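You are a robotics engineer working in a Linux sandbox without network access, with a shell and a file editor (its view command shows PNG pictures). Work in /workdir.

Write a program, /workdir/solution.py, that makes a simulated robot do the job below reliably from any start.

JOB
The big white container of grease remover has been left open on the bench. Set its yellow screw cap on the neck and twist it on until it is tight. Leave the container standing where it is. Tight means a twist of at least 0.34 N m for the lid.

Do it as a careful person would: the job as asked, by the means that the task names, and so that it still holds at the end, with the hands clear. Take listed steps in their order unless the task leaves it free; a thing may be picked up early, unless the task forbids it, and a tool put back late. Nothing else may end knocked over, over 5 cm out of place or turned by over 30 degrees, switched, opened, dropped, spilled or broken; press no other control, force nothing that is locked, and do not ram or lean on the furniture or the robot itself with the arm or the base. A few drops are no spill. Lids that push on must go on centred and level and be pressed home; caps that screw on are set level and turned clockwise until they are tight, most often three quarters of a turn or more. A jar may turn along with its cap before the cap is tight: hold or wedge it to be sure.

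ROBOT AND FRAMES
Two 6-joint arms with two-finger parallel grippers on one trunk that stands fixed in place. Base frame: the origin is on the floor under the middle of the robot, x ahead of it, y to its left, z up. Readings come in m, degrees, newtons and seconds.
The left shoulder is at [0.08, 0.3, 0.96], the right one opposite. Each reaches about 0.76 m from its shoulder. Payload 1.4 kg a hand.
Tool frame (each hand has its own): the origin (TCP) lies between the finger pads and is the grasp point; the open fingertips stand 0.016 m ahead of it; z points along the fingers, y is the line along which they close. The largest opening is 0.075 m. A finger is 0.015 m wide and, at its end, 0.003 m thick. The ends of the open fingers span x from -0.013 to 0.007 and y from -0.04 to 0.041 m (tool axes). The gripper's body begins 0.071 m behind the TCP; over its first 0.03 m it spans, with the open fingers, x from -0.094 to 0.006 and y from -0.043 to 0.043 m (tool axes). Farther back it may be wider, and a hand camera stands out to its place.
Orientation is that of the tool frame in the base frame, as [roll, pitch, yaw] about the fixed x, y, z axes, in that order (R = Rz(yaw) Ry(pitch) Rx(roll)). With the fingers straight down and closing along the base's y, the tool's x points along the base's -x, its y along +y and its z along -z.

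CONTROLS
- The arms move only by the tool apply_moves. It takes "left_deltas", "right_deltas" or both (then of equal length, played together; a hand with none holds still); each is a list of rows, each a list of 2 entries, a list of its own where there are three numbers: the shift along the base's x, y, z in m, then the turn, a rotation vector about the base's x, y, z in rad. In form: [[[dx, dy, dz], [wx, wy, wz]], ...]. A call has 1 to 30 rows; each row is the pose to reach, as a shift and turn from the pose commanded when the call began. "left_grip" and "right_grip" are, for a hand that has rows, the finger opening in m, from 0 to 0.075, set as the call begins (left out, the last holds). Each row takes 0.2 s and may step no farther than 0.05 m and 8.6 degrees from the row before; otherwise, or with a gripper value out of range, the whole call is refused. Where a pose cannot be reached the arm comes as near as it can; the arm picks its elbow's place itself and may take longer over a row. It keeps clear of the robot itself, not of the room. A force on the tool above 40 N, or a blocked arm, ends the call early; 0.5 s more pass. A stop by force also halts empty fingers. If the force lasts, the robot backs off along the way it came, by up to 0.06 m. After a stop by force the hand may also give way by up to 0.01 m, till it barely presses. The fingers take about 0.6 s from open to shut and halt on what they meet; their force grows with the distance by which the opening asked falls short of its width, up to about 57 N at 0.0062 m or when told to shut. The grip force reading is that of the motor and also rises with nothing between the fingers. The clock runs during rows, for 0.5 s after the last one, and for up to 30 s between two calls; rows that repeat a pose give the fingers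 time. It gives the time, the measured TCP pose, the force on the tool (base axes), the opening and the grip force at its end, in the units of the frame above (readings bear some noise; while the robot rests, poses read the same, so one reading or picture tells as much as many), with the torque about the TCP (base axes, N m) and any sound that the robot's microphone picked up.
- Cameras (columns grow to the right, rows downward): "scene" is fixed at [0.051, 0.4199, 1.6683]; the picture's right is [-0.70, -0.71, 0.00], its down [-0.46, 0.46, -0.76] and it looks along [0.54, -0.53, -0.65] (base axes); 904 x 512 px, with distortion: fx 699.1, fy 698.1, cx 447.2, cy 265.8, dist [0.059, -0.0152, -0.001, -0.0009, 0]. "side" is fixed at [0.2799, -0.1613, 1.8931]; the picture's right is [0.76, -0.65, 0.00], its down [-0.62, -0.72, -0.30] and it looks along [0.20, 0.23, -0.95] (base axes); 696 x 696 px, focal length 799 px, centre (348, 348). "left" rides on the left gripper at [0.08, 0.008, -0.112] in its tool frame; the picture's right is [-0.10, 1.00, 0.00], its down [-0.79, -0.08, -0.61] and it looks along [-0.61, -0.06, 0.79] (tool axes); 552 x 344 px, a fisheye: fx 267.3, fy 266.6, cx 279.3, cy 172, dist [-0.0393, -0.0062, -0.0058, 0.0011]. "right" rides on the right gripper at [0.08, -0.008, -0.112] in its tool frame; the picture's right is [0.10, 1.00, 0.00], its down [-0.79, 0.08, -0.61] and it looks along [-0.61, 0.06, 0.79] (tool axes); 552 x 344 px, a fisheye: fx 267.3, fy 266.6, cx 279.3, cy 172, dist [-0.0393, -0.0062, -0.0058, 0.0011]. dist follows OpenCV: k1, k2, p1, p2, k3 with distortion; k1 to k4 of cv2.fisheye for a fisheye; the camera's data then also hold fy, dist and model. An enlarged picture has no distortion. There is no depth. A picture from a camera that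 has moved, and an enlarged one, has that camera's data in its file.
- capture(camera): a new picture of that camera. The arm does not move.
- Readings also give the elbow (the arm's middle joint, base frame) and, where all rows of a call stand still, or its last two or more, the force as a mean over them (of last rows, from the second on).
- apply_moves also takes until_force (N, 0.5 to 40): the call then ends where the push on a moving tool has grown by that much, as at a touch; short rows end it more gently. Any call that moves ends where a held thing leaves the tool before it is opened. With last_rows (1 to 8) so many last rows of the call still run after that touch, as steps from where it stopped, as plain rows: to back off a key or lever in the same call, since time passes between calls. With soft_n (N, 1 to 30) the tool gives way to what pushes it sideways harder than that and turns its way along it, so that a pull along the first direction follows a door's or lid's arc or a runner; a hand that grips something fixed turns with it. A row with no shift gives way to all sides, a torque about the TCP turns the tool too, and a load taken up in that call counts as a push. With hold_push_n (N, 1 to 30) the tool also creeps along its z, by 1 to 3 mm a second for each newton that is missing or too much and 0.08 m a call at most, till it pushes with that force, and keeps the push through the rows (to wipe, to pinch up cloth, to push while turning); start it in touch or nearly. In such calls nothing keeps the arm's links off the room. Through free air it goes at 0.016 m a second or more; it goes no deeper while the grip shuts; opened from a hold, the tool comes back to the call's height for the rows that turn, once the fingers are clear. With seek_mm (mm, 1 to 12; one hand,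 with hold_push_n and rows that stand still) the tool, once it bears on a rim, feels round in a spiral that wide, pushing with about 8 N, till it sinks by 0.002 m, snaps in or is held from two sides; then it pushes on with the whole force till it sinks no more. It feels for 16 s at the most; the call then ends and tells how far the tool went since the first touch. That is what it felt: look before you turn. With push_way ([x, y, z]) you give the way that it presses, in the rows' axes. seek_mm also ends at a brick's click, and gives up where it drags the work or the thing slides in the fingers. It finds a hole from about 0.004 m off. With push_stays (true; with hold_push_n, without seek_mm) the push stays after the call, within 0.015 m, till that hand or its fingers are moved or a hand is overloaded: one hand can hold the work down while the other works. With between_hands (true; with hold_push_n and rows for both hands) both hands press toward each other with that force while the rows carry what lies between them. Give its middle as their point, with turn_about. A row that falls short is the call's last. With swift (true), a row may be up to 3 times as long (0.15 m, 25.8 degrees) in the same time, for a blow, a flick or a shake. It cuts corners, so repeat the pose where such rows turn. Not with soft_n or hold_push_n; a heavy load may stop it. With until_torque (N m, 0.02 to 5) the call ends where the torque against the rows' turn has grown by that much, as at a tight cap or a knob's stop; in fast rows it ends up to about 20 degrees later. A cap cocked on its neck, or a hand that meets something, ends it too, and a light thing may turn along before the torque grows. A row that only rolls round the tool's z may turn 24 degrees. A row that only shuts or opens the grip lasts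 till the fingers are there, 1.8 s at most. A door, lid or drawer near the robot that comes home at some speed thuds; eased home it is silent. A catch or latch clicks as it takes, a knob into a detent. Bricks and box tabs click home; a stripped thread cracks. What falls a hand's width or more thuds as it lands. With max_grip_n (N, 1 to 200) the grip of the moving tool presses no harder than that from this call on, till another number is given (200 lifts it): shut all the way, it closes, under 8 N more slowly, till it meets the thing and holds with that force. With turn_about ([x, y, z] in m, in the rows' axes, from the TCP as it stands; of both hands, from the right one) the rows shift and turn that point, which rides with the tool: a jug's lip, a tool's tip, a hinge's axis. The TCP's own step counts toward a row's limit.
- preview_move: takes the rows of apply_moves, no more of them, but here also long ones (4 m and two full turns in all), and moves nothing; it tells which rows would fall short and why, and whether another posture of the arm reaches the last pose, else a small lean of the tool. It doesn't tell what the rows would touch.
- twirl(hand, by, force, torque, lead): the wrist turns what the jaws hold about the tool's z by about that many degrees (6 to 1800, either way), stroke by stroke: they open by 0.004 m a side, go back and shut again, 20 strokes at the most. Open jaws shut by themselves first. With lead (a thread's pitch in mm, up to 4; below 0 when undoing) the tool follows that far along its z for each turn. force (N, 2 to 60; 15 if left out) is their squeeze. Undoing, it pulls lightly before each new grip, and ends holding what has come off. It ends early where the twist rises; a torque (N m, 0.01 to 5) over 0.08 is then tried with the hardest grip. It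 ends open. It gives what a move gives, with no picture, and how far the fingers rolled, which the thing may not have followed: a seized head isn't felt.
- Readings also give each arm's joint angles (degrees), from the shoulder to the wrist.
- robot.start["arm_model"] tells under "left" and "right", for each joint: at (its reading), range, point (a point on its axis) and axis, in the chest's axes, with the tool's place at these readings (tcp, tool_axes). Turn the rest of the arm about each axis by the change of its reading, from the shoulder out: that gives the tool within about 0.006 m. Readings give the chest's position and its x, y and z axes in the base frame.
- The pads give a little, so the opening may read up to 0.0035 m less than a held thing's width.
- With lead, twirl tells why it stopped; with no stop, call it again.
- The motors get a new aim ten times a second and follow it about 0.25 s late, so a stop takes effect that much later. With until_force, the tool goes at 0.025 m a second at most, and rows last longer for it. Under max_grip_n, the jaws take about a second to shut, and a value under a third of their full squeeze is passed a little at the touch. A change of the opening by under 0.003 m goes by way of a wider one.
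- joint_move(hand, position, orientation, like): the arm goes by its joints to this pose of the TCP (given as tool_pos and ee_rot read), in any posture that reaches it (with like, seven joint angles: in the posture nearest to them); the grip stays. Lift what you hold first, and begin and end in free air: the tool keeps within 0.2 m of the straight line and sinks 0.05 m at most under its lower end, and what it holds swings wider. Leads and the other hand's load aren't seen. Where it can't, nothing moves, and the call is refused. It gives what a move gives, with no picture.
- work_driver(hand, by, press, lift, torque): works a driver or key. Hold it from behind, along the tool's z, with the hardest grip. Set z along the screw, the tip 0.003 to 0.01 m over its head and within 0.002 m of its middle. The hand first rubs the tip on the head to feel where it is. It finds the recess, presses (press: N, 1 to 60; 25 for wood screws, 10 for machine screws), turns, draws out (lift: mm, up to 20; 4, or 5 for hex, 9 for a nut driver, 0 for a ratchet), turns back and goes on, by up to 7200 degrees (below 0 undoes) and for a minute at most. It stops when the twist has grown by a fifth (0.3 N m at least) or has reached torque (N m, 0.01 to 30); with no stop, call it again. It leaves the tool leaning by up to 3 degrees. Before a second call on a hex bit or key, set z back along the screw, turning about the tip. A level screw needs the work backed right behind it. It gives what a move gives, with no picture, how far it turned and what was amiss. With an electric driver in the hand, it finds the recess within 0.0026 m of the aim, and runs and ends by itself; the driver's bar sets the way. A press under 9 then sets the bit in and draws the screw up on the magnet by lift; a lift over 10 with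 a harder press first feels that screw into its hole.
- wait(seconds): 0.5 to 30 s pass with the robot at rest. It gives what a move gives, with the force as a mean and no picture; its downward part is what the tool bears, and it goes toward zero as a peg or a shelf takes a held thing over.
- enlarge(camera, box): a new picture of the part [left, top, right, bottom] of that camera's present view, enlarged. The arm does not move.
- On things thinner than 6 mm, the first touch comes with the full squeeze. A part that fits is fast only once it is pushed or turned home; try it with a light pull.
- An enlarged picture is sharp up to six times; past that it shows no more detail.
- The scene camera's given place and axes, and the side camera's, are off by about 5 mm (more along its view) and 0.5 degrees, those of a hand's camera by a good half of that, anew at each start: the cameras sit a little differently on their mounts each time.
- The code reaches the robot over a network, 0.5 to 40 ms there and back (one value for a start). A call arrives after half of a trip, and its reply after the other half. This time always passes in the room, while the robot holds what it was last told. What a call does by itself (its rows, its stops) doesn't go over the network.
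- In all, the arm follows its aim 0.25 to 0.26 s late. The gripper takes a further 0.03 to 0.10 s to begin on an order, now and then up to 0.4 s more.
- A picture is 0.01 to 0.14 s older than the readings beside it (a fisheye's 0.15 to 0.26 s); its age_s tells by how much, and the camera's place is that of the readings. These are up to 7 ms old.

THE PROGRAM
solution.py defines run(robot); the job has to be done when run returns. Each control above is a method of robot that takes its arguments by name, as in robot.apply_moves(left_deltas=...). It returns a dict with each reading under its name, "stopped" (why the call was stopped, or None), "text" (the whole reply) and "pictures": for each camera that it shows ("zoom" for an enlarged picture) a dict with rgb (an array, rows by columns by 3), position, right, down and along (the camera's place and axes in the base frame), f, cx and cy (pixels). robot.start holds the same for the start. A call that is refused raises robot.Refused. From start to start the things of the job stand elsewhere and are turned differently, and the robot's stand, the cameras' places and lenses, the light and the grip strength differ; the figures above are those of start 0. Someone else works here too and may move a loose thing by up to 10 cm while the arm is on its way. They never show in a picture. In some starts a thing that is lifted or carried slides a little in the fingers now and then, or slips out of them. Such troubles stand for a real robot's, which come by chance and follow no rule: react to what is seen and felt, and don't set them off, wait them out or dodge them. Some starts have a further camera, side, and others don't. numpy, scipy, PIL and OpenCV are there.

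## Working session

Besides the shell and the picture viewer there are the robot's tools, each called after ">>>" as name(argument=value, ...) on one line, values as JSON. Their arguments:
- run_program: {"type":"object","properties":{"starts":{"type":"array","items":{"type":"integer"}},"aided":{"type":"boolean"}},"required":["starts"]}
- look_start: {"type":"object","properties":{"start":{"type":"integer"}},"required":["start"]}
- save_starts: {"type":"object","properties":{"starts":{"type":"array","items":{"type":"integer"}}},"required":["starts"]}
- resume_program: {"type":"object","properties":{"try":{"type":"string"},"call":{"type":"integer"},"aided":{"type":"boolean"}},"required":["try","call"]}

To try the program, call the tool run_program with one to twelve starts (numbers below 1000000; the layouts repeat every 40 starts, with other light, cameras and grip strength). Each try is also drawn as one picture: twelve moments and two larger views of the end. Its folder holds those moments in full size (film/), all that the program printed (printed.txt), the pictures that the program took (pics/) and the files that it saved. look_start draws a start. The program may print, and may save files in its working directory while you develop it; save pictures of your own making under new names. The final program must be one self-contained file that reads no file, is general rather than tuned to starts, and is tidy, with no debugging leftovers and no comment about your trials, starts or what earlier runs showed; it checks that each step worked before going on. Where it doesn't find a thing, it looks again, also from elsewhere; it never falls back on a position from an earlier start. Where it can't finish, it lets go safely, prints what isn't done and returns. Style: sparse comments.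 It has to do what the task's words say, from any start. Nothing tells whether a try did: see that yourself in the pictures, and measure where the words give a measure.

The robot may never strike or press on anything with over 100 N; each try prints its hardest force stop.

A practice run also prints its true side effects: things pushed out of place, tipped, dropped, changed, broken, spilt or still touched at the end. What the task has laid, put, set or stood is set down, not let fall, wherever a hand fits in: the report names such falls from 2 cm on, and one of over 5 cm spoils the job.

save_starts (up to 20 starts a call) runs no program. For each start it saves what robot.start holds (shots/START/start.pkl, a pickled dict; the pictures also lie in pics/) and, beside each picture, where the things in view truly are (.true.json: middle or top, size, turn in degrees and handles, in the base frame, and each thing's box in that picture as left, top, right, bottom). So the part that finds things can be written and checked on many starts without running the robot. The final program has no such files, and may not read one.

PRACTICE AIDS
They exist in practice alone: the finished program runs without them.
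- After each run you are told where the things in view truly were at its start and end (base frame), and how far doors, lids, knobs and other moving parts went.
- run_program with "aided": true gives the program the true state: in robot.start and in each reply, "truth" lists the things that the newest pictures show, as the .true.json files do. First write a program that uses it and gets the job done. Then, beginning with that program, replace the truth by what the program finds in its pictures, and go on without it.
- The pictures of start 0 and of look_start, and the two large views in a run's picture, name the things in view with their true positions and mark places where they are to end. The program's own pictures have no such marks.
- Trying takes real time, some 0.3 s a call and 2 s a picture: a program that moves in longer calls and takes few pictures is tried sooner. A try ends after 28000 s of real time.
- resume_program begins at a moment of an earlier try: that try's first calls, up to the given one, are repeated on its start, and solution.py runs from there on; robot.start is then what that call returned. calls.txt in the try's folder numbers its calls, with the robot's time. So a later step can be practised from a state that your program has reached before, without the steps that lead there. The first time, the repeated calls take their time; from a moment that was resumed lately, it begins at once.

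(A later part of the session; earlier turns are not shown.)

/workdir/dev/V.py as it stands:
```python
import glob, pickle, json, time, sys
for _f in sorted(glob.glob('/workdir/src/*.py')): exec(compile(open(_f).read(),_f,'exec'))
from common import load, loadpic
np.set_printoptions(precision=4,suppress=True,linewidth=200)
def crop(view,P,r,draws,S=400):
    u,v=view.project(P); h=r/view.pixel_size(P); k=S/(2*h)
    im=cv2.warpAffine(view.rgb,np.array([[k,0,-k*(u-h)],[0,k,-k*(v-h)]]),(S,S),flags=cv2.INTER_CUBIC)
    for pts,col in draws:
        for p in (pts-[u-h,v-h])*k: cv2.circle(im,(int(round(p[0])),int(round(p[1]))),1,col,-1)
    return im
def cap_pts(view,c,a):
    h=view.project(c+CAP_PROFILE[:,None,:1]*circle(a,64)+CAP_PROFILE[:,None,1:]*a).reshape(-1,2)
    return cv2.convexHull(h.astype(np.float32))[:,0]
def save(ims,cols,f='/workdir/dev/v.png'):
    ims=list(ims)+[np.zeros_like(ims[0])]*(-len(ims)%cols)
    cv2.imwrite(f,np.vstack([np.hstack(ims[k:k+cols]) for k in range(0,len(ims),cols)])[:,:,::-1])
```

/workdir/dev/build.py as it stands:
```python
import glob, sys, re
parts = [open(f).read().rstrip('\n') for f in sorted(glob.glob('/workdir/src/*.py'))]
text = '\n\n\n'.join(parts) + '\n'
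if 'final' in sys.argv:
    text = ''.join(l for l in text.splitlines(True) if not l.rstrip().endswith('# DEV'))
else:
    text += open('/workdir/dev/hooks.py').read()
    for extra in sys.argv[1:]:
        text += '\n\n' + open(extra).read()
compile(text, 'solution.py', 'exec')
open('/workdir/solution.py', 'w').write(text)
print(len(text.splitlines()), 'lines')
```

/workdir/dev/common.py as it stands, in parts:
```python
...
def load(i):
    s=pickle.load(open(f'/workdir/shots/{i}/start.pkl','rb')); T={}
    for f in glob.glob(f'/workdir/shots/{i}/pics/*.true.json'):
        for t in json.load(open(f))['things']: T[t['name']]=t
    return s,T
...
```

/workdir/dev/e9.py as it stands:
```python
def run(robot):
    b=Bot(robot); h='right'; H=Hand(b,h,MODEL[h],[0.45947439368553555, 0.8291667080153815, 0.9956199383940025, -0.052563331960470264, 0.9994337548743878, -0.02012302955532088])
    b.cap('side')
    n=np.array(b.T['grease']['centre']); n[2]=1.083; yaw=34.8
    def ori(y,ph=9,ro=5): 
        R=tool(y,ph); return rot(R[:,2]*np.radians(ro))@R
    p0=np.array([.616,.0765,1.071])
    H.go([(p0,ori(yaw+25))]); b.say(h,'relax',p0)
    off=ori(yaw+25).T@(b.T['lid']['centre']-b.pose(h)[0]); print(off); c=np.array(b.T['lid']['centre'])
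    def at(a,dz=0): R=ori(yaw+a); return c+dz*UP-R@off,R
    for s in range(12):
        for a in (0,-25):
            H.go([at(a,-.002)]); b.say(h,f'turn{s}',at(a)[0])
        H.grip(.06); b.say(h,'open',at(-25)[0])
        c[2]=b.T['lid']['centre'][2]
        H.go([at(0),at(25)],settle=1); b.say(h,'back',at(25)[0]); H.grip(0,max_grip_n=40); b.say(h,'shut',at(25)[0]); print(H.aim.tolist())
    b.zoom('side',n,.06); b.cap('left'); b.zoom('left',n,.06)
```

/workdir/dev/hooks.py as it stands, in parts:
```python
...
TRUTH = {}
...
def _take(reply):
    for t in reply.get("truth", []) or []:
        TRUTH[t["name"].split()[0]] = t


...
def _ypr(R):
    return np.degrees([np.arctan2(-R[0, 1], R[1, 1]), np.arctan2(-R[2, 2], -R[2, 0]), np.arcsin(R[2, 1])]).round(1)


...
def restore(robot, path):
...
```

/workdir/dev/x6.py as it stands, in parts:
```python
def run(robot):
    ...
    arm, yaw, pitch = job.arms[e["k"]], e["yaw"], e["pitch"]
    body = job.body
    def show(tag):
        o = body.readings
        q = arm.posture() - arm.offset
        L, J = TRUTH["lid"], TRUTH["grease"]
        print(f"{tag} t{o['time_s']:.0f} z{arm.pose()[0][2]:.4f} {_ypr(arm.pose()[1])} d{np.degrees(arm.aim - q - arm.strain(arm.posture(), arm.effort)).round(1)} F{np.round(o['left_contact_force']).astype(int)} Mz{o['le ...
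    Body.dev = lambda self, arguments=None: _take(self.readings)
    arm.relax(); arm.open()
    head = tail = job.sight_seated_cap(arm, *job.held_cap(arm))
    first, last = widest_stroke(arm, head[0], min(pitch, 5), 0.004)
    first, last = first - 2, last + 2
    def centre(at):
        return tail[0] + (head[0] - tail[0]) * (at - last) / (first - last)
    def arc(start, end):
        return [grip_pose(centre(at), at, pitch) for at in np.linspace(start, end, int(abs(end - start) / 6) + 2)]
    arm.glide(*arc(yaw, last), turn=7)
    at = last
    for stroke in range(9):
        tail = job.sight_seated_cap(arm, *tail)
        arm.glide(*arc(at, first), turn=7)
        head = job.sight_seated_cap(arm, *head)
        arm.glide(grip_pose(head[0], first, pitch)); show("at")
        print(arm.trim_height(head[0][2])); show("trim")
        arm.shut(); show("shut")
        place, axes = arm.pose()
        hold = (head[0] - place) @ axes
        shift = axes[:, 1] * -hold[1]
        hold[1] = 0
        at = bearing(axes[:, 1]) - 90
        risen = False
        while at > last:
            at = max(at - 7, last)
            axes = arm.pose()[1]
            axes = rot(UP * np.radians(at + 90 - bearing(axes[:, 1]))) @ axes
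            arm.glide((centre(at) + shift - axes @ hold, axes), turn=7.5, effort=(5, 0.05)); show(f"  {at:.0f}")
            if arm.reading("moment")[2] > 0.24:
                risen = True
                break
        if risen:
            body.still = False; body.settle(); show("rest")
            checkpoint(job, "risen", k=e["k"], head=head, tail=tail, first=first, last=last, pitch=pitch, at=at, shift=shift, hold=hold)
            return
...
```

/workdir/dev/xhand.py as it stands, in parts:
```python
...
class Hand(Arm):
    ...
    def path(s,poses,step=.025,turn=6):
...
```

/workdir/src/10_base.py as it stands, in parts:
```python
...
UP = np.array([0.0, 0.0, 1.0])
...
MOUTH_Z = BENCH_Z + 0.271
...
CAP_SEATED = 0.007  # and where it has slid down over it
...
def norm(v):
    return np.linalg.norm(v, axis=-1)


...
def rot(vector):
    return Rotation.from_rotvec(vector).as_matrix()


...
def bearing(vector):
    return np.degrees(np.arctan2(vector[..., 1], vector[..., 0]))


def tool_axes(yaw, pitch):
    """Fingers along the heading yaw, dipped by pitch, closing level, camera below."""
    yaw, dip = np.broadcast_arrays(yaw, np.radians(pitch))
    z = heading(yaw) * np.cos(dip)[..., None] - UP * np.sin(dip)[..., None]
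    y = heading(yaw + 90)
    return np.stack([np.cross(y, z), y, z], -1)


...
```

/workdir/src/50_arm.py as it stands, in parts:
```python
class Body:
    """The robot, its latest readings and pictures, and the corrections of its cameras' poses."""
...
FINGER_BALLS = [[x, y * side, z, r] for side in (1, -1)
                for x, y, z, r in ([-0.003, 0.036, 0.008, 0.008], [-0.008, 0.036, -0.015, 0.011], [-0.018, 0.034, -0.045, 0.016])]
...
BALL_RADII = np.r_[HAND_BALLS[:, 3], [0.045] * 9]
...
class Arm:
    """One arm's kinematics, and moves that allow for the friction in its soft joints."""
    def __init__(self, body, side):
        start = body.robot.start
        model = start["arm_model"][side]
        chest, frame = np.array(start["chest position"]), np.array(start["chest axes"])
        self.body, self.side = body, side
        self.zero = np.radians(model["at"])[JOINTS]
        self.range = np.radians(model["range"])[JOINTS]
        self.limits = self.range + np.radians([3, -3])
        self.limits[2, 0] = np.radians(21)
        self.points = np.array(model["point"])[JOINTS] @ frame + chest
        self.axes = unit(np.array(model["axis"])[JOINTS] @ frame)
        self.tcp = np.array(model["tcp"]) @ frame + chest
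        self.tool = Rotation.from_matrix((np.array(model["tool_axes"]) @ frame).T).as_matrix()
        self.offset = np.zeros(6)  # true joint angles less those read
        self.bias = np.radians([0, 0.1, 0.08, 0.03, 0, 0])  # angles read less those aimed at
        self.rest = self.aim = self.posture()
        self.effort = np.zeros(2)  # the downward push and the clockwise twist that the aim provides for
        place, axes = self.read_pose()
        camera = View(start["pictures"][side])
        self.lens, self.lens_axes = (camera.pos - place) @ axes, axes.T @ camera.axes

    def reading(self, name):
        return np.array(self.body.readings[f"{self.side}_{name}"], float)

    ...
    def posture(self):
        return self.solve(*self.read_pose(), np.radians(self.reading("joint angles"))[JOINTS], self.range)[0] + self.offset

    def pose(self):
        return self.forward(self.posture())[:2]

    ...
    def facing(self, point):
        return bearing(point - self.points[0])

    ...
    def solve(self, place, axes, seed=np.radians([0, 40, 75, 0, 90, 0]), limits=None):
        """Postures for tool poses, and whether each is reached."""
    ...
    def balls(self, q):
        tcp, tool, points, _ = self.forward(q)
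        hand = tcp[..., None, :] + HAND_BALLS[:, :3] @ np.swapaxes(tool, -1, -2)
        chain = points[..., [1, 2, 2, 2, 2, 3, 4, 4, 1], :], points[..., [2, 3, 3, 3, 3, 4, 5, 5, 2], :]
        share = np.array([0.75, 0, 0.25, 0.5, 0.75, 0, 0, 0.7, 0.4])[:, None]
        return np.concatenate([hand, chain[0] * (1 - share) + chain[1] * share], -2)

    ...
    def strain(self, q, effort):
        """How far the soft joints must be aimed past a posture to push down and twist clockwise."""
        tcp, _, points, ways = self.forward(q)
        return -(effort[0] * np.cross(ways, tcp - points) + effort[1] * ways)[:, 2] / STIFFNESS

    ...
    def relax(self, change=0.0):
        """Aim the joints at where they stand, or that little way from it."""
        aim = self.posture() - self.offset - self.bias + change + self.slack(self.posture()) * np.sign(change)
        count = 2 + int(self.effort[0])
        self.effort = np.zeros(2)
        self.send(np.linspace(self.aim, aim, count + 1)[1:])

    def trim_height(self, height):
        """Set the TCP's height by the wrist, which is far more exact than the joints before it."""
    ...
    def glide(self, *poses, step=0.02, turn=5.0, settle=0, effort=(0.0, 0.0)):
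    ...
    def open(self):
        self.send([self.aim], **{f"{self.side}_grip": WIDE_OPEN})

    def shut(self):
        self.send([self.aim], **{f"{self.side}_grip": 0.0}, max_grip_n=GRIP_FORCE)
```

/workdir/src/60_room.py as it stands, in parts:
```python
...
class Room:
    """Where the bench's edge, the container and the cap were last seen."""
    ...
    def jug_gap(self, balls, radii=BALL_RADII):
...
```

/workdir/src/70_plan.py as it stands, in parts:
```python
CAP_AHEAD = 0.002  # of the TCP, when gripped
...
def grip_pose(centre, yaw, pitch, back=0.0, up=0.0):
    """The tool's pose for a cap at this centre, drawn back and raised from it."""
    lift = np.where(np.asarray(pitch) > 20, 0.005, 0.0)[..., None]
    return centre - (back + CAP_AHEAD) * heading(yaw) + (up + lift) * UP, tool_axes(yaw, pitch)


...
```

```bash
cd /workdir/dev; cat > t12.py <<'EOF'
from V import *
log=lambda *a:None
class R: pass
Body.dev=lambda *a:None
for i in range(40):
    s,T=load(i); r=R(); r.start=s; b=Body(r); A={k:Arm(b,k) for k in ('left','right')}
    room=Room(); d=T.get('tool drawer'); room.edge=d['handles'][0][0]+.023 if d else .58; j=T['grease remover container']
    room.mouth=np.r_[j['centre'][:2],MOUTH_Z]; room.yaw=j['yaw']
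    o=f'{i:2d} {room.mouth[:2]} '
    k=min(A,key=lambda k:norm((room.mouth-A[k].points[0])[:2])); a=A[k]; f=a.facing(room.mouth)
    o+=f'{k[0]} D{norm((room.mouth-a.points[0])[:2]):.3f} h{(room.yaw-f+180)%360-180:4.0f} '
    for pitch in (-3,2,8):
        q,ok=a.solve(*grip_pose(room.mouth+CAP_SEATED*UP,f+np.array([0,15,25,35]),pitch))
        ys=np.arange(-25,26,5); qq,_=a.solve(*grip_pose(room.mouth+CAP_SEATED*UP,f+ys,pitch))
        B=a.balls(qq)[:,len(FINGER_BALLS):]
        o+=f'| p{pitch} {(np.degrees(q[:,2])*ok).round().astype(int)} gap{room.jug_gap(B,BALL_RADII[len(FINGER_BALLS):]).min()*1e3:.0f} '
    print(o)
EOF
python t12.py
```

```text
 0 [0.601 0.112] l D0.573 h 111 | p-3 [111 108 105  99] gap34 | p2 [107 105 101  95] gap41 | p8 [101  99  95  89] gap45 
 1 [0.672 0.284] l D0.612 h 117 | p-3 [99 97 93 86] gap34 | p2 [95 93 89 82] gap40 | p8 [89 87 82 75] gap43 
 2 [0.695 0.095] l D0.667 h -40 | p-3 [81 78 73 64] gap-2 | p2 [76 73 68 59] gap6 | p8 [69 66 59 48] gap14 
 3 [0.702 0.258] l D0.643 h  87 | p-3 [90 87 82 75] gap23 | p2 [85 83 78 70] gap30 | p8 [79 76 71 62] gap37 
 4 [0.744 0.12 ] l D0.707 h-172 | p-3 [64 60 52 38] gap9 | p2 [58 54 45 24] gap17 | p8 [48 42 28  0] gap25 
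 5 [0.754 0.102] l D0.722 h  94 | p-3 [56 52 42  0] gap29 | p2 [49 44 31  0] gap36 | p8 [35 25  0  0] gap-20 
 6 [0.64  0.129] l D0.605 h-144 | p-3 [102  99  95  89] gap13 | p2 [98 95 91 85] gap20 | p8 [92 89 85 78] gap28 
 7 [ 0.641 -0.022] r D0.644 h -10 | p-3 [89 87 82 75] gap-2 | p2 [85 82 77 70] gap6 | p8 [78 76 70 61] gap14 
 8 [0.601 0.138] l D0.565 h -45 | p-3 [113 111 107 101] gap-2 | p2 [109 107 103  97] gap6 | p8 [103 101  97  91] gap14 
 9 [ 0.63 -0.05] r D0.622 h-156 | p-3 [96 94 90 83] gap9 | p2 [92 90 85 78] gap16 | p8 [86 83 79 71] gap24 
10 [0.695 0.166] l D0.649 h-128 | p-3 [88 85 80 72] gap29 | p2 [83 80 75 67] gap34 | p8 [77 74 68 59] gap42 
11 [0.586 0.285] l D0.526 h  89 | p-3 [122 120 117 112] gap25 | p2 [118 116 113 108] gap32 | p8 [113 111 107 102] gap39 
12 [ 0.656 -0.075] r D0.637 h 170 | p-3 [92 89 84 77] gap9 | p2 [87 85 80 73] gap16 | p8 [81 78 73 65] gap25 
13 [0.59  0.006] l D0.606 h -50 | p-3 [101  99  95  89] gap-2 | p2 [97 95 91 84] gap6 | p8 [91 89 84 77] gap14 
14 [0.611 0.083] l D0.592 h-107 | p-3 [105 103  99  93] gap34 | p2 [101  99  95  89] gap41 | p8 [95 93 89 82] gap46 
15 [0.68 0.02] l D0.680 h 127 | p-3 [76 73 67 58] gap30 | p2 [71 68 62 51] gap36 | p8 [63 60 52 38] gap42 
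16 [0.649 0.123] l D0.615 h  -0 | p-3 [99 96 92 85] gap-1 | p2 [95 92 88 81] gap7 | p8 [88 86 81 74] gap15 
17 [ 0.631 -0.032] r D0.631 h -71 | p-3 [94 91 87 80] gap6 | p2 [90 87 82 75] gap13 | p8 [83 81 76 68] gap21 
18 [0.751 0.104] l D0.718 h -87 | p-3 [58 54 45 23] gap23 | p2 [52 47 35  0] gap30 | p8 [39 31  0  0] gap-26 
19 [0.69  0.028] l D0.686 h-144 | p-3 [73 70 64 54] gap13 | p2 [68 65 58 47] gap20 | p8 [60 56 48 31] gap28 
20 [0.718 0.082] l D0.693 h  92 | p-3 [71 67 61 50] gap28 | p2 [65 62 55 42] gap35 | p8 [57 52 43  0] gap42 
21 [ 0.649 -0.037] r D0.645 h  18 | p-3 [89 86 82 74] gap-1 | p2 [85 82 77 69] gap6 | p8 [78 75 70 61] gap14 
22 [0.73  0.136] l D0.690 h -33 | p-3 [72 69 62 52] gap-1 | p2 [67 63 56 44] gap6 | p8 [58 54 46 26] gap14 
23 [0.722 0.083] l D0.697 h  15 | p-3 [69 65 59 47] gap-2 | p2 [64 60 52 38] gap6 | p8 [55 50 40  0] gap14 
24 [0.586 0.138] l D0.550 h-146 | p-3 [116 114 111 105] gap11 | p2 [113 110 107 101] gap19 | p8 [107 105 101  95] gap27 
25 [0.564 0.216] l D0.511 h -68 | p-3 [126 124 121 116] gap3 | p2 [122 120 117 112] gap10 | p8 [116 114 111 106] gap18 
26 [0.677 0.249] l D0.619 h-168 | p-3 [97 95 91 84] gap9 | p2 [93 91 86 80] gap17 | p8 [87 85 80 72] gap25 
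27 [0.602 0.263] l D0.543 h  97 | p-3 [118 116 113 107] gap31 | p2 [114 112 109 103] gap38 | p8 [109 107 103  97] gap46 
28 [0.743 0.077] l D0.718 h-157 | p-3 [58 54 45 22] gap9 | p2 [51 46 35  0] gap17 | p8 [39 30  0  0] gap26 
29 [0.663 0.078] l D0.643 h-148 | p-3 [90 87 82 75] gap10 | p2 [86 83 78 70] gap18 | p8 [79 76 71 62] gap26 
30 [0.623 0.248] l D0.565 h  81 | p-3 [113 110 107 101] gap17 | p2 [109 107 103  97] gap24 | p8 [103 101  97  91] gap31 
31 [0.671 0.123] l D0.636 h-151 | p-3 [92 89 85 78] gap9 | p2 [88 85 80 73] gap17 | p8 [81 79 73 65] gap25 
32 [0.709 0.103] l D0.678 h-173 | p-3 [77 74 68 59] gap9 | p2 [72 69 63 52] gap17 | p8 [64 61 53 40] gap25 
33 [0.639 0.065] l D0.625 h -62 | p-3 [96 93 89 82] gap-0 | p2 [91 89 84 77] gap7 | p8 [85 83 78 70] gap15 
34 [0.654 0.1  ] l D0.627 h -77 | p-3 [95 92 88 81] gap13 | p2 [91 88 84 77] gap19 | p8 [85 82 77 69] gap25 
35 [0.709 0.068] l D0.689 h 179 | p-3 [72 69 63 52] gap9 | p2 [67 64 57 45] gap16 | p8 [59 55 46 27] gap24 
36 [0.688 0.312] l D0.628 h -40 | p-3 [94 92 87 81] gap-2 | p2 [90 88 83 76] gap6 | p8 [84 81 76 69] gap14 
37 [0.658 0.223] l D0.603 h  68 | p-3 [102 100  96  89] gap4 | p2 [98 96 92 85] gap11 | p8 [92 90 85 78] gap18 
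38 [0.741 0.153] l D0.697 h 136 | p-3 [69 65 59 47] gap19 | p2 [64 60 52 38] gap26 | p8 [55 50 40  0] gap33 
39 [0.613 0.09 ] l D0.592 h 122 | p-3 [105 103  99  93] gap34 | p2 [102  99  95  89] gap39 | p8 [96 93 89 82] gap43 
```

```bash
cd /workdir; sed -i 's/self.limits\[2, 0\] = np.radians(21)/self.limits[2, 0] = np.radians(32)  # a straighter elbow makes the arm jump/' src/50_arm.py
python - <<'EOF'
p='/workdir/dev/x6.py'; s=open(p).read()
s=s.replace("    arm.relax(); arm.open()\n    head","    global CAP_AHEAD\n    CAP_AHEAD = 0.005\n    arm.limits[2, 0] += np.radians(11); pitch = 1\n    arm.relax(); arm.open()\n    head")
s=s.replace("    first, last = first - 2, last + 2\n","    print(first, last)\n")
s=s.replace("axes = rot(UP * np.radians(at + 90 - bearing(axes[:, 1]))) @ axes","axes = tool_axes(at, pitch) @ rot([0, 0, -np.arcsin(axes[2, 1])])")
s=s.replace("d{np.degrees","e{np.degrees(q[2]):.0f} d{np.degrees").replace("range(9)","range(12)")
open(p,'w').write(s)
EOF
python dev/build.py dev/x6.py; python - <<'EOF'
import sys; sys.path.insert(0,'/workdir/dev')
from V import *
a=tool_axes(10.,3.)@rot([0,0,0.05]); print(np.arcsin(a[2,1]))
EOF
```

```text
1402 lines
0.04993141969547535
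```

>>> resume_program(try="020_start5", call=116, aided=true)

```text
start 5: the program ran to its end; ended at 241 s after 123 calls; force stops 0; side effects: degreaser/cap is still touched; picture: runs/026_start5/film.png
truly, at the start (base frame, m): grease remover container middle [0.754, 0.102, 0.941], turned 78.0 degrees; lid middle [0.63, 0.033, 0.811], turned -90.0 degrees; tool drawer middle [0.703, -0.13, 0.687], slid to 0.0 (shut 0.0, open 0.36)
truly, at the end (base frame, m): grease remover container middle [0.755, 0.102, 0.942], turned 78.0 degrees; lid middle [0.755, 0.102, 1.076], turned 26.0 degrees; height gauge lever middle [0.948, 0.007, 0.938], turned to -0.0 degrees (shut 0.0, open 60.0); gauge platen middle [0.95, 0.05, 0.838], slid to -0.0 (shut 0.0, open 0.055); height gauge middle [0.97, 0.05, 0.905], turned -90.0 degrees; height gauge zero button middle [1.035, 0.095, 0.839], slid to -0.0 (shut 0.0, open 0.004); rubber stamp middle [0.97, -0.095, 0.839], turned -90.0 degrees; inspection pad middle [0.862, -0.15, 0.804], turned -87.0 degrees; gauge start button middle [1.075, -0.095, 0.864], slid to -0.0 (shut 0.0, open 0.004)
truly, parts that move: tool drawer slides from 0 (shut) to 360 (open) mm: 0 at the start, 0 to 0 on the way, 0 at the end; height gauge lever turns from 0 (shut) to 60 (open) degrees: -0 at the start, -0 to -0 on the way, -0 at the end; gauge platen slides from 0 (shut) to 55 (open) mm: -0 at the start, -0 to -0 on the way, -0 at the end; height gauge zero button slides from 0 (shut) to 4 (open) mm: -0 at the start, -0 to -0 on the way, -0 at the end; gauge start button slides from 0 (shut) to 4 (open) mm: -0 at the start, -0 to -0 on the way, -0 at the end
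1.7   0.8] e56 d[-0.2 -0.8 -0.2 -1.  -0.5  1.7] F[11 -5  7] Mz0.16 rel20 jug[0.755, 0.102] y78.0 t0 z1.077  
  -18 t211 z1.0807 [-18.4   1.9   1. ] e56 d[-0.2 -0.8 -0.4 -1.3 -0.4  2.2] F[-1 -1  3] Mz0.11 rel13 jug[0.755, 0.102] y78.0 t0 z1.076  
  -25 t212 z1.0795 [-25.5   2.3   1.1] e54 d[-0.2  0.7 -0.8 -1.5 -0.3  2.7] F[-10   2   3] Mz0.05 rel6 jug[0.755, 0.102] y78.0 t0 z1.076  
  -32 t214 z1.0795 [-32.7   2.3   1.5] e50 d[-0.2  0.5 -0.4 -1.5 -0.1  3.5] F[-10   2   2] Mz0.13 rel359 jug[0.755, 0.102] y78.0 t0 z1.077  
  -39 t215 z1.0795 [-40.1   1.8   1.7] e44 d[ 0.   0.6 -1.  -0.6  0.5  4.1] F[-1  0  3] Mz0.14 rel351 jug[0.755, 0.102] y78.0 t0 z1.076  
  -40 t216 z1.0794 [-41.2   1.8   1.7] e42 d[ 0.1  0.2 -0.3 -1.   0.7  4.3] F[-10   2   2] Mz0.16 rel350 jug[0.755, 0.102] y78.0 t0 z1.076  
open t219 z1.0838 [-41.3   1.6   2.3] e42 d[ 0.   0.2 -0.  -0.6  0.   0.6] F[-3  1 -1] Mz-0.03 rel350 jug[0.755, 0.102] y78.0 t0 z1.076  
  > own left True 0.51 [0.7494 0.1084 1.083 ] d [ 7.7 -1.7 -0.9] tilt [ 3.  -4.7] 
  > own left True 0.49 [0.7549 0.1086 1.0813] d [ 4.2  0.8 -2.6] tilt [-1.4 -0.4] 
at t226 z1.0720 [9.9 1.5 0.2] e38 d[ 0.1  0.2 -1.1  0.5 -0.1 -0.1] F[-6  4 -2] Mz-0.05 rel350 jug[0.755, 0.102] y78.0 t0 z1.076  
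True
trim t229 z1.0815 [ 9.8 -0.7 -1.3] e38 d[ 0.1 -0.4  0.2 -0.8 -0.1  0. ] F[3 0 1] Mz-0.02 rel350 jug[0.755, 0.102] y78.0 t0 z1.076  
shut t231 z1.0791 [10.3 -0.8 -1.4] e39 d[ 0.2 -0.2 -0.8  0.4 -0.4  0.1] F[0 0 0] Mz-0.03 rel350 jug[0.755, 0.102] y78.0 t0 z1.076  
  3 t233 z1.0752 [ 3.4  1.3 -0.1] e45 d[-0.  -0.9 -0.6  0.4 -0.3 -1.7] F[1 0 4] Mz0.04 rel343 jug[0.755, 0.102] y78.0 t0 z1.076  
  -4 t234 z1.0759 [-3.5  1.3  0. ] e51 d[ 0.1 -0.9 -0.4 -0.4 -0.3 -0.3] F[11 -5  5] Mz0.10 rel336 jug[0.755, 0.102] y78.0 t0 z1.076  
  -11 t235 z1.0753 [-10.3   1.5   0.1] e54 d[-0.1 -1.  -0.3 -0.5 -0.6 -0. ] F[ 2 -1  3] Mz0.15 rel329 jug[0.755, 0.102] y78.0 t0 z1.076  
  -18 t237 z1.0758 [-16.9   1.6   0.4] e54 d[-0.2 -1.  -0.2 -0.8 -1.1  0.5] F[ 9 -3  6] Mz0.12 rel323 jug[0.755, 0.102] y78.0 t0 z1.076  
  -25 t238 z1.0741 [-24.5   1.9   0.4] e53 d[-0.1  0.8 -1.2 -0.5 -0.4  1.4] F[-10   2   2] Mz0.12 rel315 jug[0.755, 0.102] y78.0 t0 z1.076  
  -32 t240 z1.0738 [-31.4   2.1   0.5] e49 d[-0.1  0.7 -0.9 -0.9 -0.6  1.7] F[-10   2   2] Mz0.25 rel308 jug[0.755, 0.102] y78.0 t0 z1.076  
rest t241 z1.0738 [-31.4   2.1   0.5] e49 d[-0.1  0.7 -1.  -0.9 -0.6  1.7] F[-11   2   2] Mz0.22 rel308 jug[0.755, 0.102] y78.0 t0 z1.076  
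  > checkpoint risen call 239
```

```bash
cd /workdir; cut -c1-200 runs/$(ls runs | tail -1)/printed.txt
```

```text
  > own left True 0.51 [0.7508 0.1114 1.0852] d [-2.6 -0.4 -0. ] tilt [-0.2 -1.7] 
9.725242087982949 -40.27475791201705
  > own left True 0.56 [0.7499 0.1125 1.0846] d [ 3.1  1.3 -5.6] tilt [ 1.3 -3.6] 
  > own left True 0.64 [0.7541 0.1089 1.0832] d [ 7.8 -3.  -7.7] tilt [-1.  -1.1] 
at t113 z1.0865 [ 9.7  0.3 -0.6] e38 d[ 0.1  0.8 -0.8  0.9  0.  -0.1] F[-15   8  -4] Mz-0.03 rel195 jug[0.754, 0.102] y78.0 t0 z1.078  
False
trim t121 z1.0824 [ 9.7  0.8 -0.4] e38 d[-0.  -0.4  0.3 -0.9 -0.1  0.2] F[2 0 0] Mz0.00 rel195 jug[0.754, 0.102] y78.0 t0 z1.078  
shut t123 z1.0841 [ 9.9  0.2 -0.7] e39 d[ 0.1 -0.1 -0.5  0.2 -0.2  0.2] F[ 8 -3  2] Mz0.00 rel195 jug[0.754, 0.102] y78.0 t0 z1.078  
  3 t124 z1.0808 [ 2.9  1.5 -0.1] e47 d[-0.  -0.7 -0.7 -0.5 -0.2 -1.1] F[ 7 -3  5] Mz0.10 rel188 jug[0.754, 0.102] y78.0 t0 z1.078  
  -4 t126 z1.0810 [-3.7  1.3 -0. ] e52 d[-0.2 -0.8 -0.6 -0.3 -0.7 -0.3] F[ 8 -3  6] Mz0.11 rel181 jug[0.754, 0.102] y78.0 t0 z1.078  
  -11 t127 z1.0810 [-10.6   1.7   0.1] e54 d[-0.2 -1.1  0.2 -1.2 -0.8 -0.1] F[ 6 -2  4] Mz0.11 rel175 jug[0.755, 0.102] y78.0 t0 z1.078  
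  -18 t128 z1.0806 [-18.    1.9   0.2] e55 d[-0.1 -0.8 -0.2 -1.3 -0.4  0.3] F[-4  1  4] Mz0.06 rel167 jug[0.754, 0.102] y78.0 t0 z1.078  
  -25 t130 z1.0793 [-25.4   2.    0.4] e54 d[-0.1  0.9 -1.2 -1.1  0.1  1.3] F[-11   2   3] Mz0.12 rel160 jug[0.754, 0.102] y78.0 t0 z1.078  
  -32 t131 z1.0792 [-32.5   2.2   0.5] e49 d[-0.1  0.6 -0.7 -1.1  0.1  1.8] F[-16   3   2] Mz0.10 rel153 jug[0.755, 0.102] y78.0 t0 z1.078  
  -39 t133 z1.0793 [-40.    2.1   0.7] e42 d[-0.1  0.4 -0.3 -1.2  0.5  2.2] F[-16   3   2] Mz0.11 rel145 jug[0.755, 0.102] y78.0 t0 z1.078  
  -40 t134 z1.0801 [-41.1   1.8   1. ] e41 d[-0.2  0.4 -0.4 -1.4  0.4  2.6] F[-1  1  5] Mz0.09 rel144 jug[0.755, 0.102] y78.0 t0 z1.078  
open t137 z1.0837 [-41.4   1.5   1.5] e41 d[ 0.1  0.1 -0.1 -0.3  0.3  0.4] F[2 0 1] Mz-0.01 rel144 jug[0.754, 0.102] y78.0 t0 z1.078  
  > own left True 0.54 [0.7489 0.1099 1.0844] d [ 5.5 -1.5  0.7] tilt [ 1.7 -3.5] 
  > own left True 0.56 [0.7542 0.1089 1.0831] d [4.8 0.1 0.4] tilt [-1.  -0.6] 
at t144 z1.0847 [ 9.5  0.6 -0.4] e38 d[ 0.2  0.9 -1.   0.5  0.4 -0.2] F[-7  3 -2] Mz-0.03 rel144 jug[0.754, 0.102] y78.0 t0 z1.078  
True
trim t145 z1.0847 [ 9.6  0.6 -0.4] e38 d[ 0.2  0.8 -0.8  0.4  0.3 -0.2] F[-7  4 -1] Mz-0.01 rel144 jug[0.754, 0.102] y78.0 t0 z1.078  
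shut t147 z1.0858 [ 9.8  0.5 -0.3] e37 d[ 0.2  0.7 -0.4  0.3  0.1 -0.1] F[-1  1  1] Mz0.02 rel144 jug[0.754, 0.102] y78.0 t0 z1.078  
  3 t148 z1.0833 [ 3.1  1.3 -0. ] e46 d[-0.1 -0.9 -0.3 -0.5 -0.6 -0.6] F[10 -4  6] Mz0.12 rel138 jug[0.754, 0.102] y78.0 t0 z1.078  
  -4 t149 z1.0832 [-3.8  1.4 -0. ] e52 d[-0.1 -0.9 -0.2 -0.6 -0.6 -0.3] F[ 7 -3  6] Mz0.12 rel131 jug[0.754, 0.102] y78.0 t0 z1.078  
  -11 t151 z1.0833 [-10.5   1.7  -0. ] e54 d[-0.1 -1.1  0.4 -1.3 -1.  -0.2] F[ 4 -2  4] Mz0.12 rel124 jug[0.755, 0.102] y78.0 t0 z1.078  
  -18 t152 z1.0831 [-17.8   1.7   0.1] e55 d[-0.1 -0.7 -0.3 -1.  -0.6  0. ] F[ 4 -2  4] Mz0.10 rel117 jug[0.754, 0.102] y78.0 t0 z1.078  
  -25 t154 z1.0819 [-24.8   2.1   0.1] e54 d[-0.1  0.9 -0.9 -1.1 -0.7  0.5] F[-5  1  3] Mz0.12 rel110 jug[0.754, 0.102] y78.0 t0 z1.078  
  -32 t155 z1.0818 [-32.4   2.1   0.3] e50 d[-0.   0.8 -0.8 -1.2  0.   1.2] F[-13   3   3] Mz0.03 rel102 jug[0.754, 0.102] y78.0 t0 z1.077  
  -39 t156 z1.0816 [-39.5   2.    0.3] e43 d[-0.1  0.6 -0.7 -1.  -0.   1.6] F[-12   3   2] Mz0.13 rel95 jug[0.755, 0.102] y78.0 t0 z1.077  
  -40 t158 z1.0820 [-40.6   2.    0.3] e41 d[ 0.   0.4 -0.3 -1.8  0.   1.6] F[-5  1  2] Mz0.07 rel94 jug[0.755, 0.102] y78.0 t0 z1.077  
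open t160 z1.0871 [-41.    1.5   0.8] e40 d[ 0.2 -0.3  0.8 -0.6  0.5  0.3] F[1 0 0] Mz0.01 rel94 jug[0.755, 0.102] y78.0 t0 z1.077  
  > own left True 0.42 [0.7503 0.1099 1.085 ] d [ 6.8 -0.4 -2.1] tilt [ 2.1 -4.7] 
  > own left True 0.62 [0.7552 0.1088 1.0831] d [ 6.1 -0.  -4.6] tilt [-1.1 -0.3] 
at t168 z1.0894 [ 9.5  0.1 -0.7] e35 d[ 0.1  0.3  0.6  0.2  0.  -0.2] F[-1  0  0] Mz0.04 rel94 jug[0.755, 0.102] y78.0 t0 z1.077  
False
trim t175 z1.0855 [ 9.6  0.8 -0.3] e35 d[ 0.  -0.1 -0.2  0.5 -0.   0.1] F[ 4 -2  1] Mz0.00 rel94 jug[0.755, 0.102] y78.0 t0 z1.077  
shut t177 z1.0802 [9.9 1.6 0.1] e36 d[ 0.1 -0.1 -0.7  0.1 -0.3  0. ] F[-4  2  0] Mz0.05 rel94 jug[0.755, 0.102] y78.0 t0 z1.077  
  3 t178 z1.0768 [3.3 1.9 0.6] e47 d[-0.2 -1.2  0.6 -1.8 -0.7  0.2] F[11 -4  7] Mz0.12 rel87 jug[0.755, 0.102] y78.0 t0 z1.077  
  -4 t180 z1.0769 [-3.6  1.8  0.5] e52 d[-0.2 -1.   0.2 -1.3 -0.8  1.3] F[ 6 -2  6] Mz0.11 rel80 jug[0.755, 0.102] y78.0 t0 z1.077  
  -11 t181 z1.0771 [-10.5   1.7   0.9] e55 d[-0.2 -0.8 -0.3 -0.9 -0.9  1.7] F[ 9 -4  6] Mz0.15 rel73 jug[0.755, 0.102] y78.0 t0 z1.077  
  -18 t183 z1.0762 [-17.9   2.    1.2] e56 d[-0.2  0.  -1.2 -1.1 -0.6  2.5] F[-11   2   0] Mz0.13 rel66 jug[0.755, 0.102] y78.0 t0 z1.077  
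  -25 t184 z1.0754 [-25.    2.2   1.6] e54 d[-0.2  0.7 -0.8 -1.2 -0.6  3.4] F[-10   2   2] Mz0.16 rel58 jug[0.755, 0.102] y78.0 t0 z1.077  
  -32 t186 z1.0752 [-32.3   2.    1.6] e51 d[-0.2  0.9 -1.5 -0.5 -0.2  3.9] F[-9  1  2] Mz0.10 rel51 jug[0.755, 0.102] y78.0 t0 z1.077  
  -39 t188 z1.0755 [-39.7   1.9   1.7] e44 d[-0.1  0.6 -1.1 -0.6  0.2  4.2] F[-10   1   2] Mz0.09 rel43 jug[0.755, 0.102] y78.0 t0 z1.077  
  -40 t189 z1.0755 [-41.    1.8   1.8] e42 d[-0.1  0.6 -1.1 -0.6  0.3  4.4] F[-11   2   2] Mz0.11 rel42 jug[0.755, 0.102] y78.0 t0 z1.077  
open t192 z1.0790 [-41.5   1.5   2.5] e42 d[ 0.   0.2 -0.3 -0.2  0.5  0.6] F[-1  0 -1] Mz-0.04 rel41 jug[0.755, 0.102] y78.0 t0 z1.077  
  > own left True 0.5 [0.7494 0.1079 1.0847] d [ 6.3 -1.6  5.7] tilt [ 2.2 -4.3] 
  > own left True 0.58 [0.7558 0.1089 1.0826] d [ 5.6  0.  -5.9] tilt [-1.  -0.8] 
at t199 z1.0875 [ 9.7  0.3 -0.5] e36 d[ 0.2  0.9 -0.6  0.5  0.2 -0.1] F[ 3 -1  2] Mz-0.01 rel41 jug[0.755, 0.102] y78.0 t0 z1.077  
True
trim t204 z1.0842 [9.8 1.7 0.2] e36 d[ 0.1 -0.5  0.5 -0.   0.   0. ] F[ 4 -2  1] Mz0.02 rel41 jug[0.755, 0.102] y78.0 t0 z1.077  
shut t205 z1.0839 [9.6 1.6 0.3] e36 d[ 0.1 -0.2 -0.1  0.4  0.2  0.1] F[-2  0  2] Mz0.05 rel41 jug[0.755, 0.102] y78.0 t0 z1.077  
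  3 t207 z1.0806 [2.4 1.7 0.3] e48 d[-0.1 -0.7 -0.3 -1.1 -0.   0.4] F[ 7 -3  8] Mz0.11 rel34 jug[0.755, 0.102] y78.0 t0 z1.077  
  -4 t208 z1.0812 [-4.1  1.7  0.6] e53 d[-0.2 -0.9  0.1 -1.3 -0.6  1. ] F[11 -5  6] Mz0.13 rel27 jug[0.755, 0.102] y78.0 t0 z1.077  
  -11 t210 z1.0812 [-11.2   1.7   0.8] e56 d[-0.2 -0.8 -0.2 -1.  -0.5  1.7] F[11 -5  7] Mz0.16 rel20 jug[0.755, 0.102] y78.0 t0 z1.077  
  -18 t211 z1.0807 [-18.4   1.9   1. ] e56 d[-0.2 -0.8 -0.4 -1.3 -0.4  2.2] F[-1 -1  3] Mz0.11 rel13 jug[0.755, 0.102] y78.0 t0 z1.076  
  -25 t212 z1.0795 [-25.5   2.3   1.1] e54 d[-0.2  0.7 -0.8 -1.5 -0.3  2.7] F[-10   2   3] Mz0.05 rel6 jug[0.755, 0.102] y78.0 t0 z1.076  
  -32 t214 z1.0795 [-32.7   2.3   1.5] e50 d[-0.2  0.5 -0.4 -1.5 -0.1  3.5] F[-10   2   2] Mz0.13 rel359 jug[0.755, 0.102] y78.0 t0 z1.077  
  -39 t215 z1.0795 [-40.1   1.8   1.7] e44 d[ 0.   0.6 -1.  -0.6  0.5  4.1] F[-1  0  3] Mz0.14 rel351 jug[0.755, 0.102] y78.0 t0 z1.076  
  -40 t216 z1.0794 [-41.2   1.8   1.7] e42 d[ 0.1  0.2 -0.3 -1.   0.7  4.3] F[-10   2   2] Mz0.16 rel350 jug[0.755, 0.102] y78.0 t0 z1.076  
open t219 z1.0838 [-41.3   1.6   2.3] e42 d[ 0.   0.2 -0.  -0.6  0.   0.6] F[-3  1 -1] Mz-0.03 rel350 jug[0.755, 0.102] y78.0 t0 z1.076  
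  > own left True 0.51 [0.7494 0.1084 1.083 ] d [ 7.7 -1.7 -0.9] tilt [ 3.  -4.7] 
  > own left True 0.49 [0.7549 0.1086 1.0813] d [ 4.2  0.8 -2.6] tilt [-1.4 -0.4] 
at t226 z1.0720 [9.9 1.5 0.2] e38 d[ 0.1  0.2 -1.1  0.5 -0.1 -0.1] F[-6  4 -2] Mz-0.05 rel350 jug[0.755, 0.102] y78.0 t0 z1.076  
True
trim t229 z1.0815 [ 9.8 -0.7 -1.3] e38 d[ 0.1 -0.4  0.2 -0.8 -0.1  0. ] F[3 0 1] Mz-0.02 rel350 jug[0.755, 0.102] y78.0 t0 z1.076  
shut t231 z1.0791 [10.3 -0.8 -1.4] e39 d[ 0.2 -0.2 -0.8  0.4 -0.4  0.1] F[0 0 0] Mz-0.03 rel350 jug[0.755, 0.102] y78.0 t0 z1.076  
  3 t233 z1.0752 [ 3.4  1.3 -0.1] e45 d[-0.  -0.9 -0.6  0.4 -0.3 -1.7] F[1 0 4] Mz0.04 rel343 jug[0.755, 0.102] y78.0 t0 z1.076  
  -4 t234 z1.0759 [-3.5  1.3  0. ] e51 d[ 0.1 -0.9 -0.4 -0.4 -0.3 -0.3] F[11 -5  5] Mz0.10 rel336 jug[0.755, 0.102] y78.0 t0 z1.076  
  -11 t235 z1.0753 [-10.3   1.5   0.1] e54 d[-0.1 -1.  -0.3 -0.5 -0.6 -0. ] F[ 2 -1  3] Mz0.15 rel329 jug[0.755, 0.102] y78.0 t0 z1.076  
  -18 t237 z1.0758 [-16.9   1.6   0.4] e54 d[-0.2 -1.  -0.2 -0.8 -1.1  0.5] F[ 9 -3  6] Mz0.12 rel323 jug[0.755, 0.102] y78.0 t0 z1.076  
  -25 t238 z1.0741 [-24.5   1.9   0.4] e53 d[-0.1  0.8 -1.2 -0.5 -0.4  1.4] F[-10   2   2] Mz0.12 rel315 jug[0.755, 0.102] y78.0 t0 z1.076  
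  -32 t240 z1.0738 [-31.4   2.1   0.5] e49 d[-0.1  0.7 -0.9 -0.9 -0.6  1.7] F[-10   2   2] Mz0.25 rel308 jug[0.755, 0.102] y78.0 t0 z1.076  
rest t241 z1.0738 [-31.4   2.1   0.5] e49 d[-0.1  0.7 -1.  -0.9 -0.6  1.7] F[-11   2   2] Mz0.22 rel308 jug[0.755, 0.102] y78.0 t0 z1.076  
  > checkpoint risen call 239
```

```bash
cd /workdir; cat > dev/x7.py <<'EOF'
def run(robot):
    global CAP_AHEAD
    CAP_AHEAD = 0.005
    job, e = restore(robot, "/workdir/runs/026_start5/risen.pkl")
    arm, head, tail, first, last, pitch = job.arms[e["k"]], e["head"], e["tail"], e["first"], e["last"], e["pitch"]
    body = job.body
    def show(tag):
        o = body.readings
        q = arm.posture() - arm.offset
        L, J = TRUTH["lid"], TRUTH["grease"]
        print(f"{tag} z{arm.pose()[0][2]:.4f} {_ypr(arm.pose()[1])} d{np.degrees(arm.aim - q - arm.strain(arm.posture(), arm.effort)).round(1)} F{np.round(o['left_contact_force']).astype(int)} Mz{o['left_moment'][2]:.2f} rel{(L['yaw']-J['yaw'])%360:.0f} jug{J['centre'][:2]} y{J['yaw']} t{J['tilt']}", o["stopped"] or "", o.get("heard") or "", flush=True)
    Body.dev = lambda self, arguments=None: _take(self.readings)
    def centre(at):
        return tail[0] + (head[0] - tail[0]) * (at - last) / (first - last)
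    def arc(start, end):
        return [grip_pose(centre(at), at, pitch) for at in np.linspace(start, end, int(abs(end - start) / 6) + 2)]
    arm.relax(); arm.open()
    start = first - 5
    arm.glide(*arc(e["at"], start), turn=7)
    arm.trim_height(head[0][2]); arm.shut(); show("shut")
    place, axes = arm.pose()
    hold = (centre(start) - place) @ axes
    shift = axes[:, 1] * -hold[1]
    hold[1] = 0
    at = bearing(axes[:, 1]) - 90
    twist = 0.1
    for push, count in ((6.5, 12), (3, 4), (0, 5)):
        for _ in range(count):
            at -= 2
            axes = tool_axes(at, pitch) @ rot([0, 0, np.arcsin(arm.pose()[1][2, 1])])
            arm.glide((centre(at) + shift - axes @ hold, axes), effort=(push, twist)); show(f"p{push} {at:.0f} ff{twist:.2f}")
            twist = np.clip(0.4 * twist + 0.6 * (arm.reading("moment")[2] - 0.05), 0, 0.9)
    arm.relax(); arm.open(); show("open")
EOF
python dev/build.py dev/x7.py
```

```text
1386 lines
```

>>> resume_program(try="026_start5", call=239, aided=true)

```text
start 5: the program ran to its end; ended at 286 s after 34 calls; force stops 0; side effects: none; picture: runs/027_start5/film.png
truly, at the start (base frame, m): grease remover container middle [0.754, 0.102, 0.941], turned 78.0 degrees; lid middle [0.63, 0.033, 0.811], turned -90.0 degrees; tool drawer middle [0.703, -0.13, 0.687], slid to 0.0 (shut 0.0, open 0.36)
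truly, at the end (base frame, m): grease remover container middle [0.755, 0.102, 0.941], turned 55.0 degrees; lid middle [0.755, 0.102, 1.076], turned -12.0 degrees; height gauge lever middle [0.948, 0.007, 0.938], turned to -0.0 degrees (shut 0.0, open 60.0); gauge platen middle [0.95, 0.05, 0.838], slid to -0.0 (shut 0.0, open 0.055); height gauge middle [0.97, 0.05, 0.905], turned -90.0 degrees; height gauge zero button middle [1.035, 0.095, 0.839], slid to -0.0 (shut 0.0, open 0.004); rubber stamp middle [0.97, -0.095, 0.839], turned -90.0 degrees; inspection pad middle [0.862, -0.15, 0.804], turned -87.0 degrees; gauge start button middle [1.075, -0.095, 0.864], slid to -0.0 (shut 0.0, open 0.004)
truly, parts that move: tool drawer slides from 0 (shut) to 360 (open) mm: 0 at the start, 0 to 0 on the way, 0 at the end; height gauge lever turns from 0 (shut) to 60 (open) degrees: -0 at the start, -0 to -0 on the way, -0 at the end; gauge platen slides from 0 (shut) to 55 (open) mm: -0 at the start, -0 to -0 on the way, -0 at the end; height gauge zero button slides from 0 (shut) to 4 (open) mm: -0 at the start, -0 to -0 on the way, -0 at the end; gauge start button slides from 0 (shut) to 4 (open) mm: -0 at the start, -0 to -0 on the way, -0 at the end
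.755, 0.102] y78.0 t0  
p6.5 -3 ff0.24 z1.0776 [-3.   1.3  0.4] d[-0.3 -1.4  0.3 -0.6 -0.9 -0. ] F[ 8 -4  6] Mz0.41 rel301 jug[0.755, 0.102] y78.0 t0  
p6.5 -5 ff0.31 z1.0777 [-5.5  1.3  0.4] d[-0.2 -1.1 -0.1 -0.5 -0.3 -0.1] F[ 6 -2  6] Mz0.34 rel300 jug[0.754, 0.101] y77.0 t0  
p6.5 -7 ff0.30 z1.0771 [-7.2  1.3  0.3] d[-0.2 -0.8 -0.7 -0.1 -0.7 -0.2] F[-2  0  4] Mz0.44 rel299 jug[0.753, 0.101] y76.0 t0  
p6.5 -9 ff0.35 z1.0776 [-8.9  1.6  0.2] d[-0.4 -0.9 -1.1 -0.2 -1.1 -0.3] F[ 2 -2  3] Mz0.48 rel298 jug[0.753, 0.101] y76.0 t0  
p6.5 -11 ff0.40 z1.0776 [-11.    1.7   0.3] d[-0.4 -0.9 -0.9 -0.9 -1.  -0. ] F[ 0 -1  4] Mz0.48 rel297 jug[0.754, 0.101] y75.0 t0  
p6.5 -13 ff0.42 z1.0779 [-13.    1.8   0.2] d[-0.3 -1.  -0.6 -1.3 -1.  -0.2] F[ 6 -3  6] Mz0.61 rel296 jug[0.754, 0.101] y74.0 t0  
p6.5 -15 ff0.50 z1.0774 [-15.6   1.6   0.4] d[-0.4 -0.8 -0.6 -0.7 -0.5  0.1] F[ 0 -1  6] Mz0.49 rel295 jug[0.753, 0.1] y73.0 t0  
p6.5 -17 ff0.47 z1.0767 [-17.3   1.7   0.4] d[-0.4  0.  -1.3 -0.7 -0.7  0.1] F[-2  0  5] Mz0.63 rel293 jug[0.753, 0.1] y73.0 t0  
p6.5 -19 ff0.53 z1.0766 [-19.6   2.    0.4] d[-0.4  0.5 -1.2 -1.1 -0.4  0.2] F[-7  1  4] Mz0.56 rel293 jug[0.753, 0.101] y71.0 t0  
p3 -21 ff0.52 z1.0794 [-22.    1.7   0.4] d[-0.2  1.1 -1.3 -1.1  0.2  0.4] F[-1 -2  2] Mz0.42 rel293 jug[0.753, 0.1] y69.0 t0  
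p3 -23 ff0.43 z1.0788 [-23.6   1.7   0.3] d[-0.3  1.1 -1.5 -0.9 -0.3  0.4] F[-10   2   2] Mz0.57 rel293 jug[0.753, 0.1] y67.0 t0  
p3 -25 ff0.48 z1.0789 [-25.9   1.8   0.5] d[-0.3  1.  -1.1 -1.3 -0.1  0.8] F[-8  1  2] Mz0.52 rel293 jug[0.753, 0.101] y65.0 t0  
p3 -27 ff0.48 z1.0790 [-27.9   1.7   0.7] d[-0.3  1.1 -1.4 -1.   0.   0.8] F[-10   2   0] Mz0.55 rel293 jug[0.753, 0.101] y63.0 t0  
p0 -29 ff0.49 z1.0807 [-30.6   1.7   0.9] d[-0.2  1.  -0.9 -1.2  0.7  0.8] F[-19   4   0] Mz0.28 rel293 jug[0.753, 0.101] y61.0 t0  
p0 -31 ff0.33 z1.0808 [-32.3   1.7   0.9] d[-0.1  0.9 -0.7 -1.5  0.5  0.6] F[-17   4   0] Mz0.33 rel293 jug[0.754, 0.101] y59.0 t0  
p0 -33 ff0.30 z1.0810 [-34.    1.6   1.1] d[-0.1  0.9 -0.8 -1.2  0.2  0.8] F[-10   2   0] Mz0.41 rel293 jug[0.754, 0.102] y58.0 t0  
p0 -35 ff0.34 z1.0810 [-35.4   1.4   1.3] d[-0.2  1.1 -1.4 -0.5 -0.5  0.8] F[-11   1   0] Mz0.45 rel293 jug[0.755, 0.102] y57.0 t0  
p0 -37 ff0.37 z1.0810 [-37.3   1.4   1.2] d[-0.2  1.2 -1.5 -0.2 -0.7  0.5] F[-10   1   0] Mz0.40 rel293 jug[0.755, 0.102] y55.0 t0  
open z1.0811 [-37.1   1.3   1.3] d[ 0.  -0.2 -0.2 -0.3 -0.2  0.2] F[12 -2  2] Mz0.00 rel293 jug[0.755, 0.102] y55.0 t0
```

```bash
cd /workdir; cut -c1-200 runs/027_start5/printed.txt | head -6
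```

```text
shut z1.0815 [4.5 2.1 0.2] d[ 0.1  0.  -0.3 -0.3 -0.1  0. ] F[-3  1  0] Mz-0.15 rel308 jug[0.755, 0.102] y78.0 t0  
p6.5 3 ff0.10 z1.0776 [2.8 1.2 0.3] d[-0.1 -1.3  0.1 -0.4 -0.5 -0.2] F[ 8 -4  8] Mz0.30 rel306 jug[0.755, 0.102] y78.0 t0  
p6.5 1 ff0.19 z1.0776 [0.9 1.4 0.3] d[-0.2 -1.5  0.6 -0.9 -0.7 -0.2] F[ 7 -3  6] Mz0.31 rel305 jug[0.755, 0.102] y78.0 t0  
p6.5 -1 ff0.23 z1.0775 [-1.3  1.4  0.3] d[-0.1 -1.3  0.3 -0.7 -0.5 -0.2] F[ 7 -3  6] Mz0.29 rel303 jug[0.755, 0.102] y78.0 t0  
p6.5 -3 ff0.24 z1.0776 [-3.   1.3  0.4] d[-0.3 -1.4  0.3 -0.6 -0.9 -0. ] F[ 8 -4  6] Mz0.41 rel301 jug[0.755, 0.102] y78.0 t0  
p6.5 -5 ff0.31 z1.0777 [-5.5  1.3  0.4] d[-0.2 -1.1 -0.1 -0.5 -0.3 -0.1] F[ 6 -2  6] Mz0.34 rel300 jug[0.754, 0.101] y77.0 t0  
```

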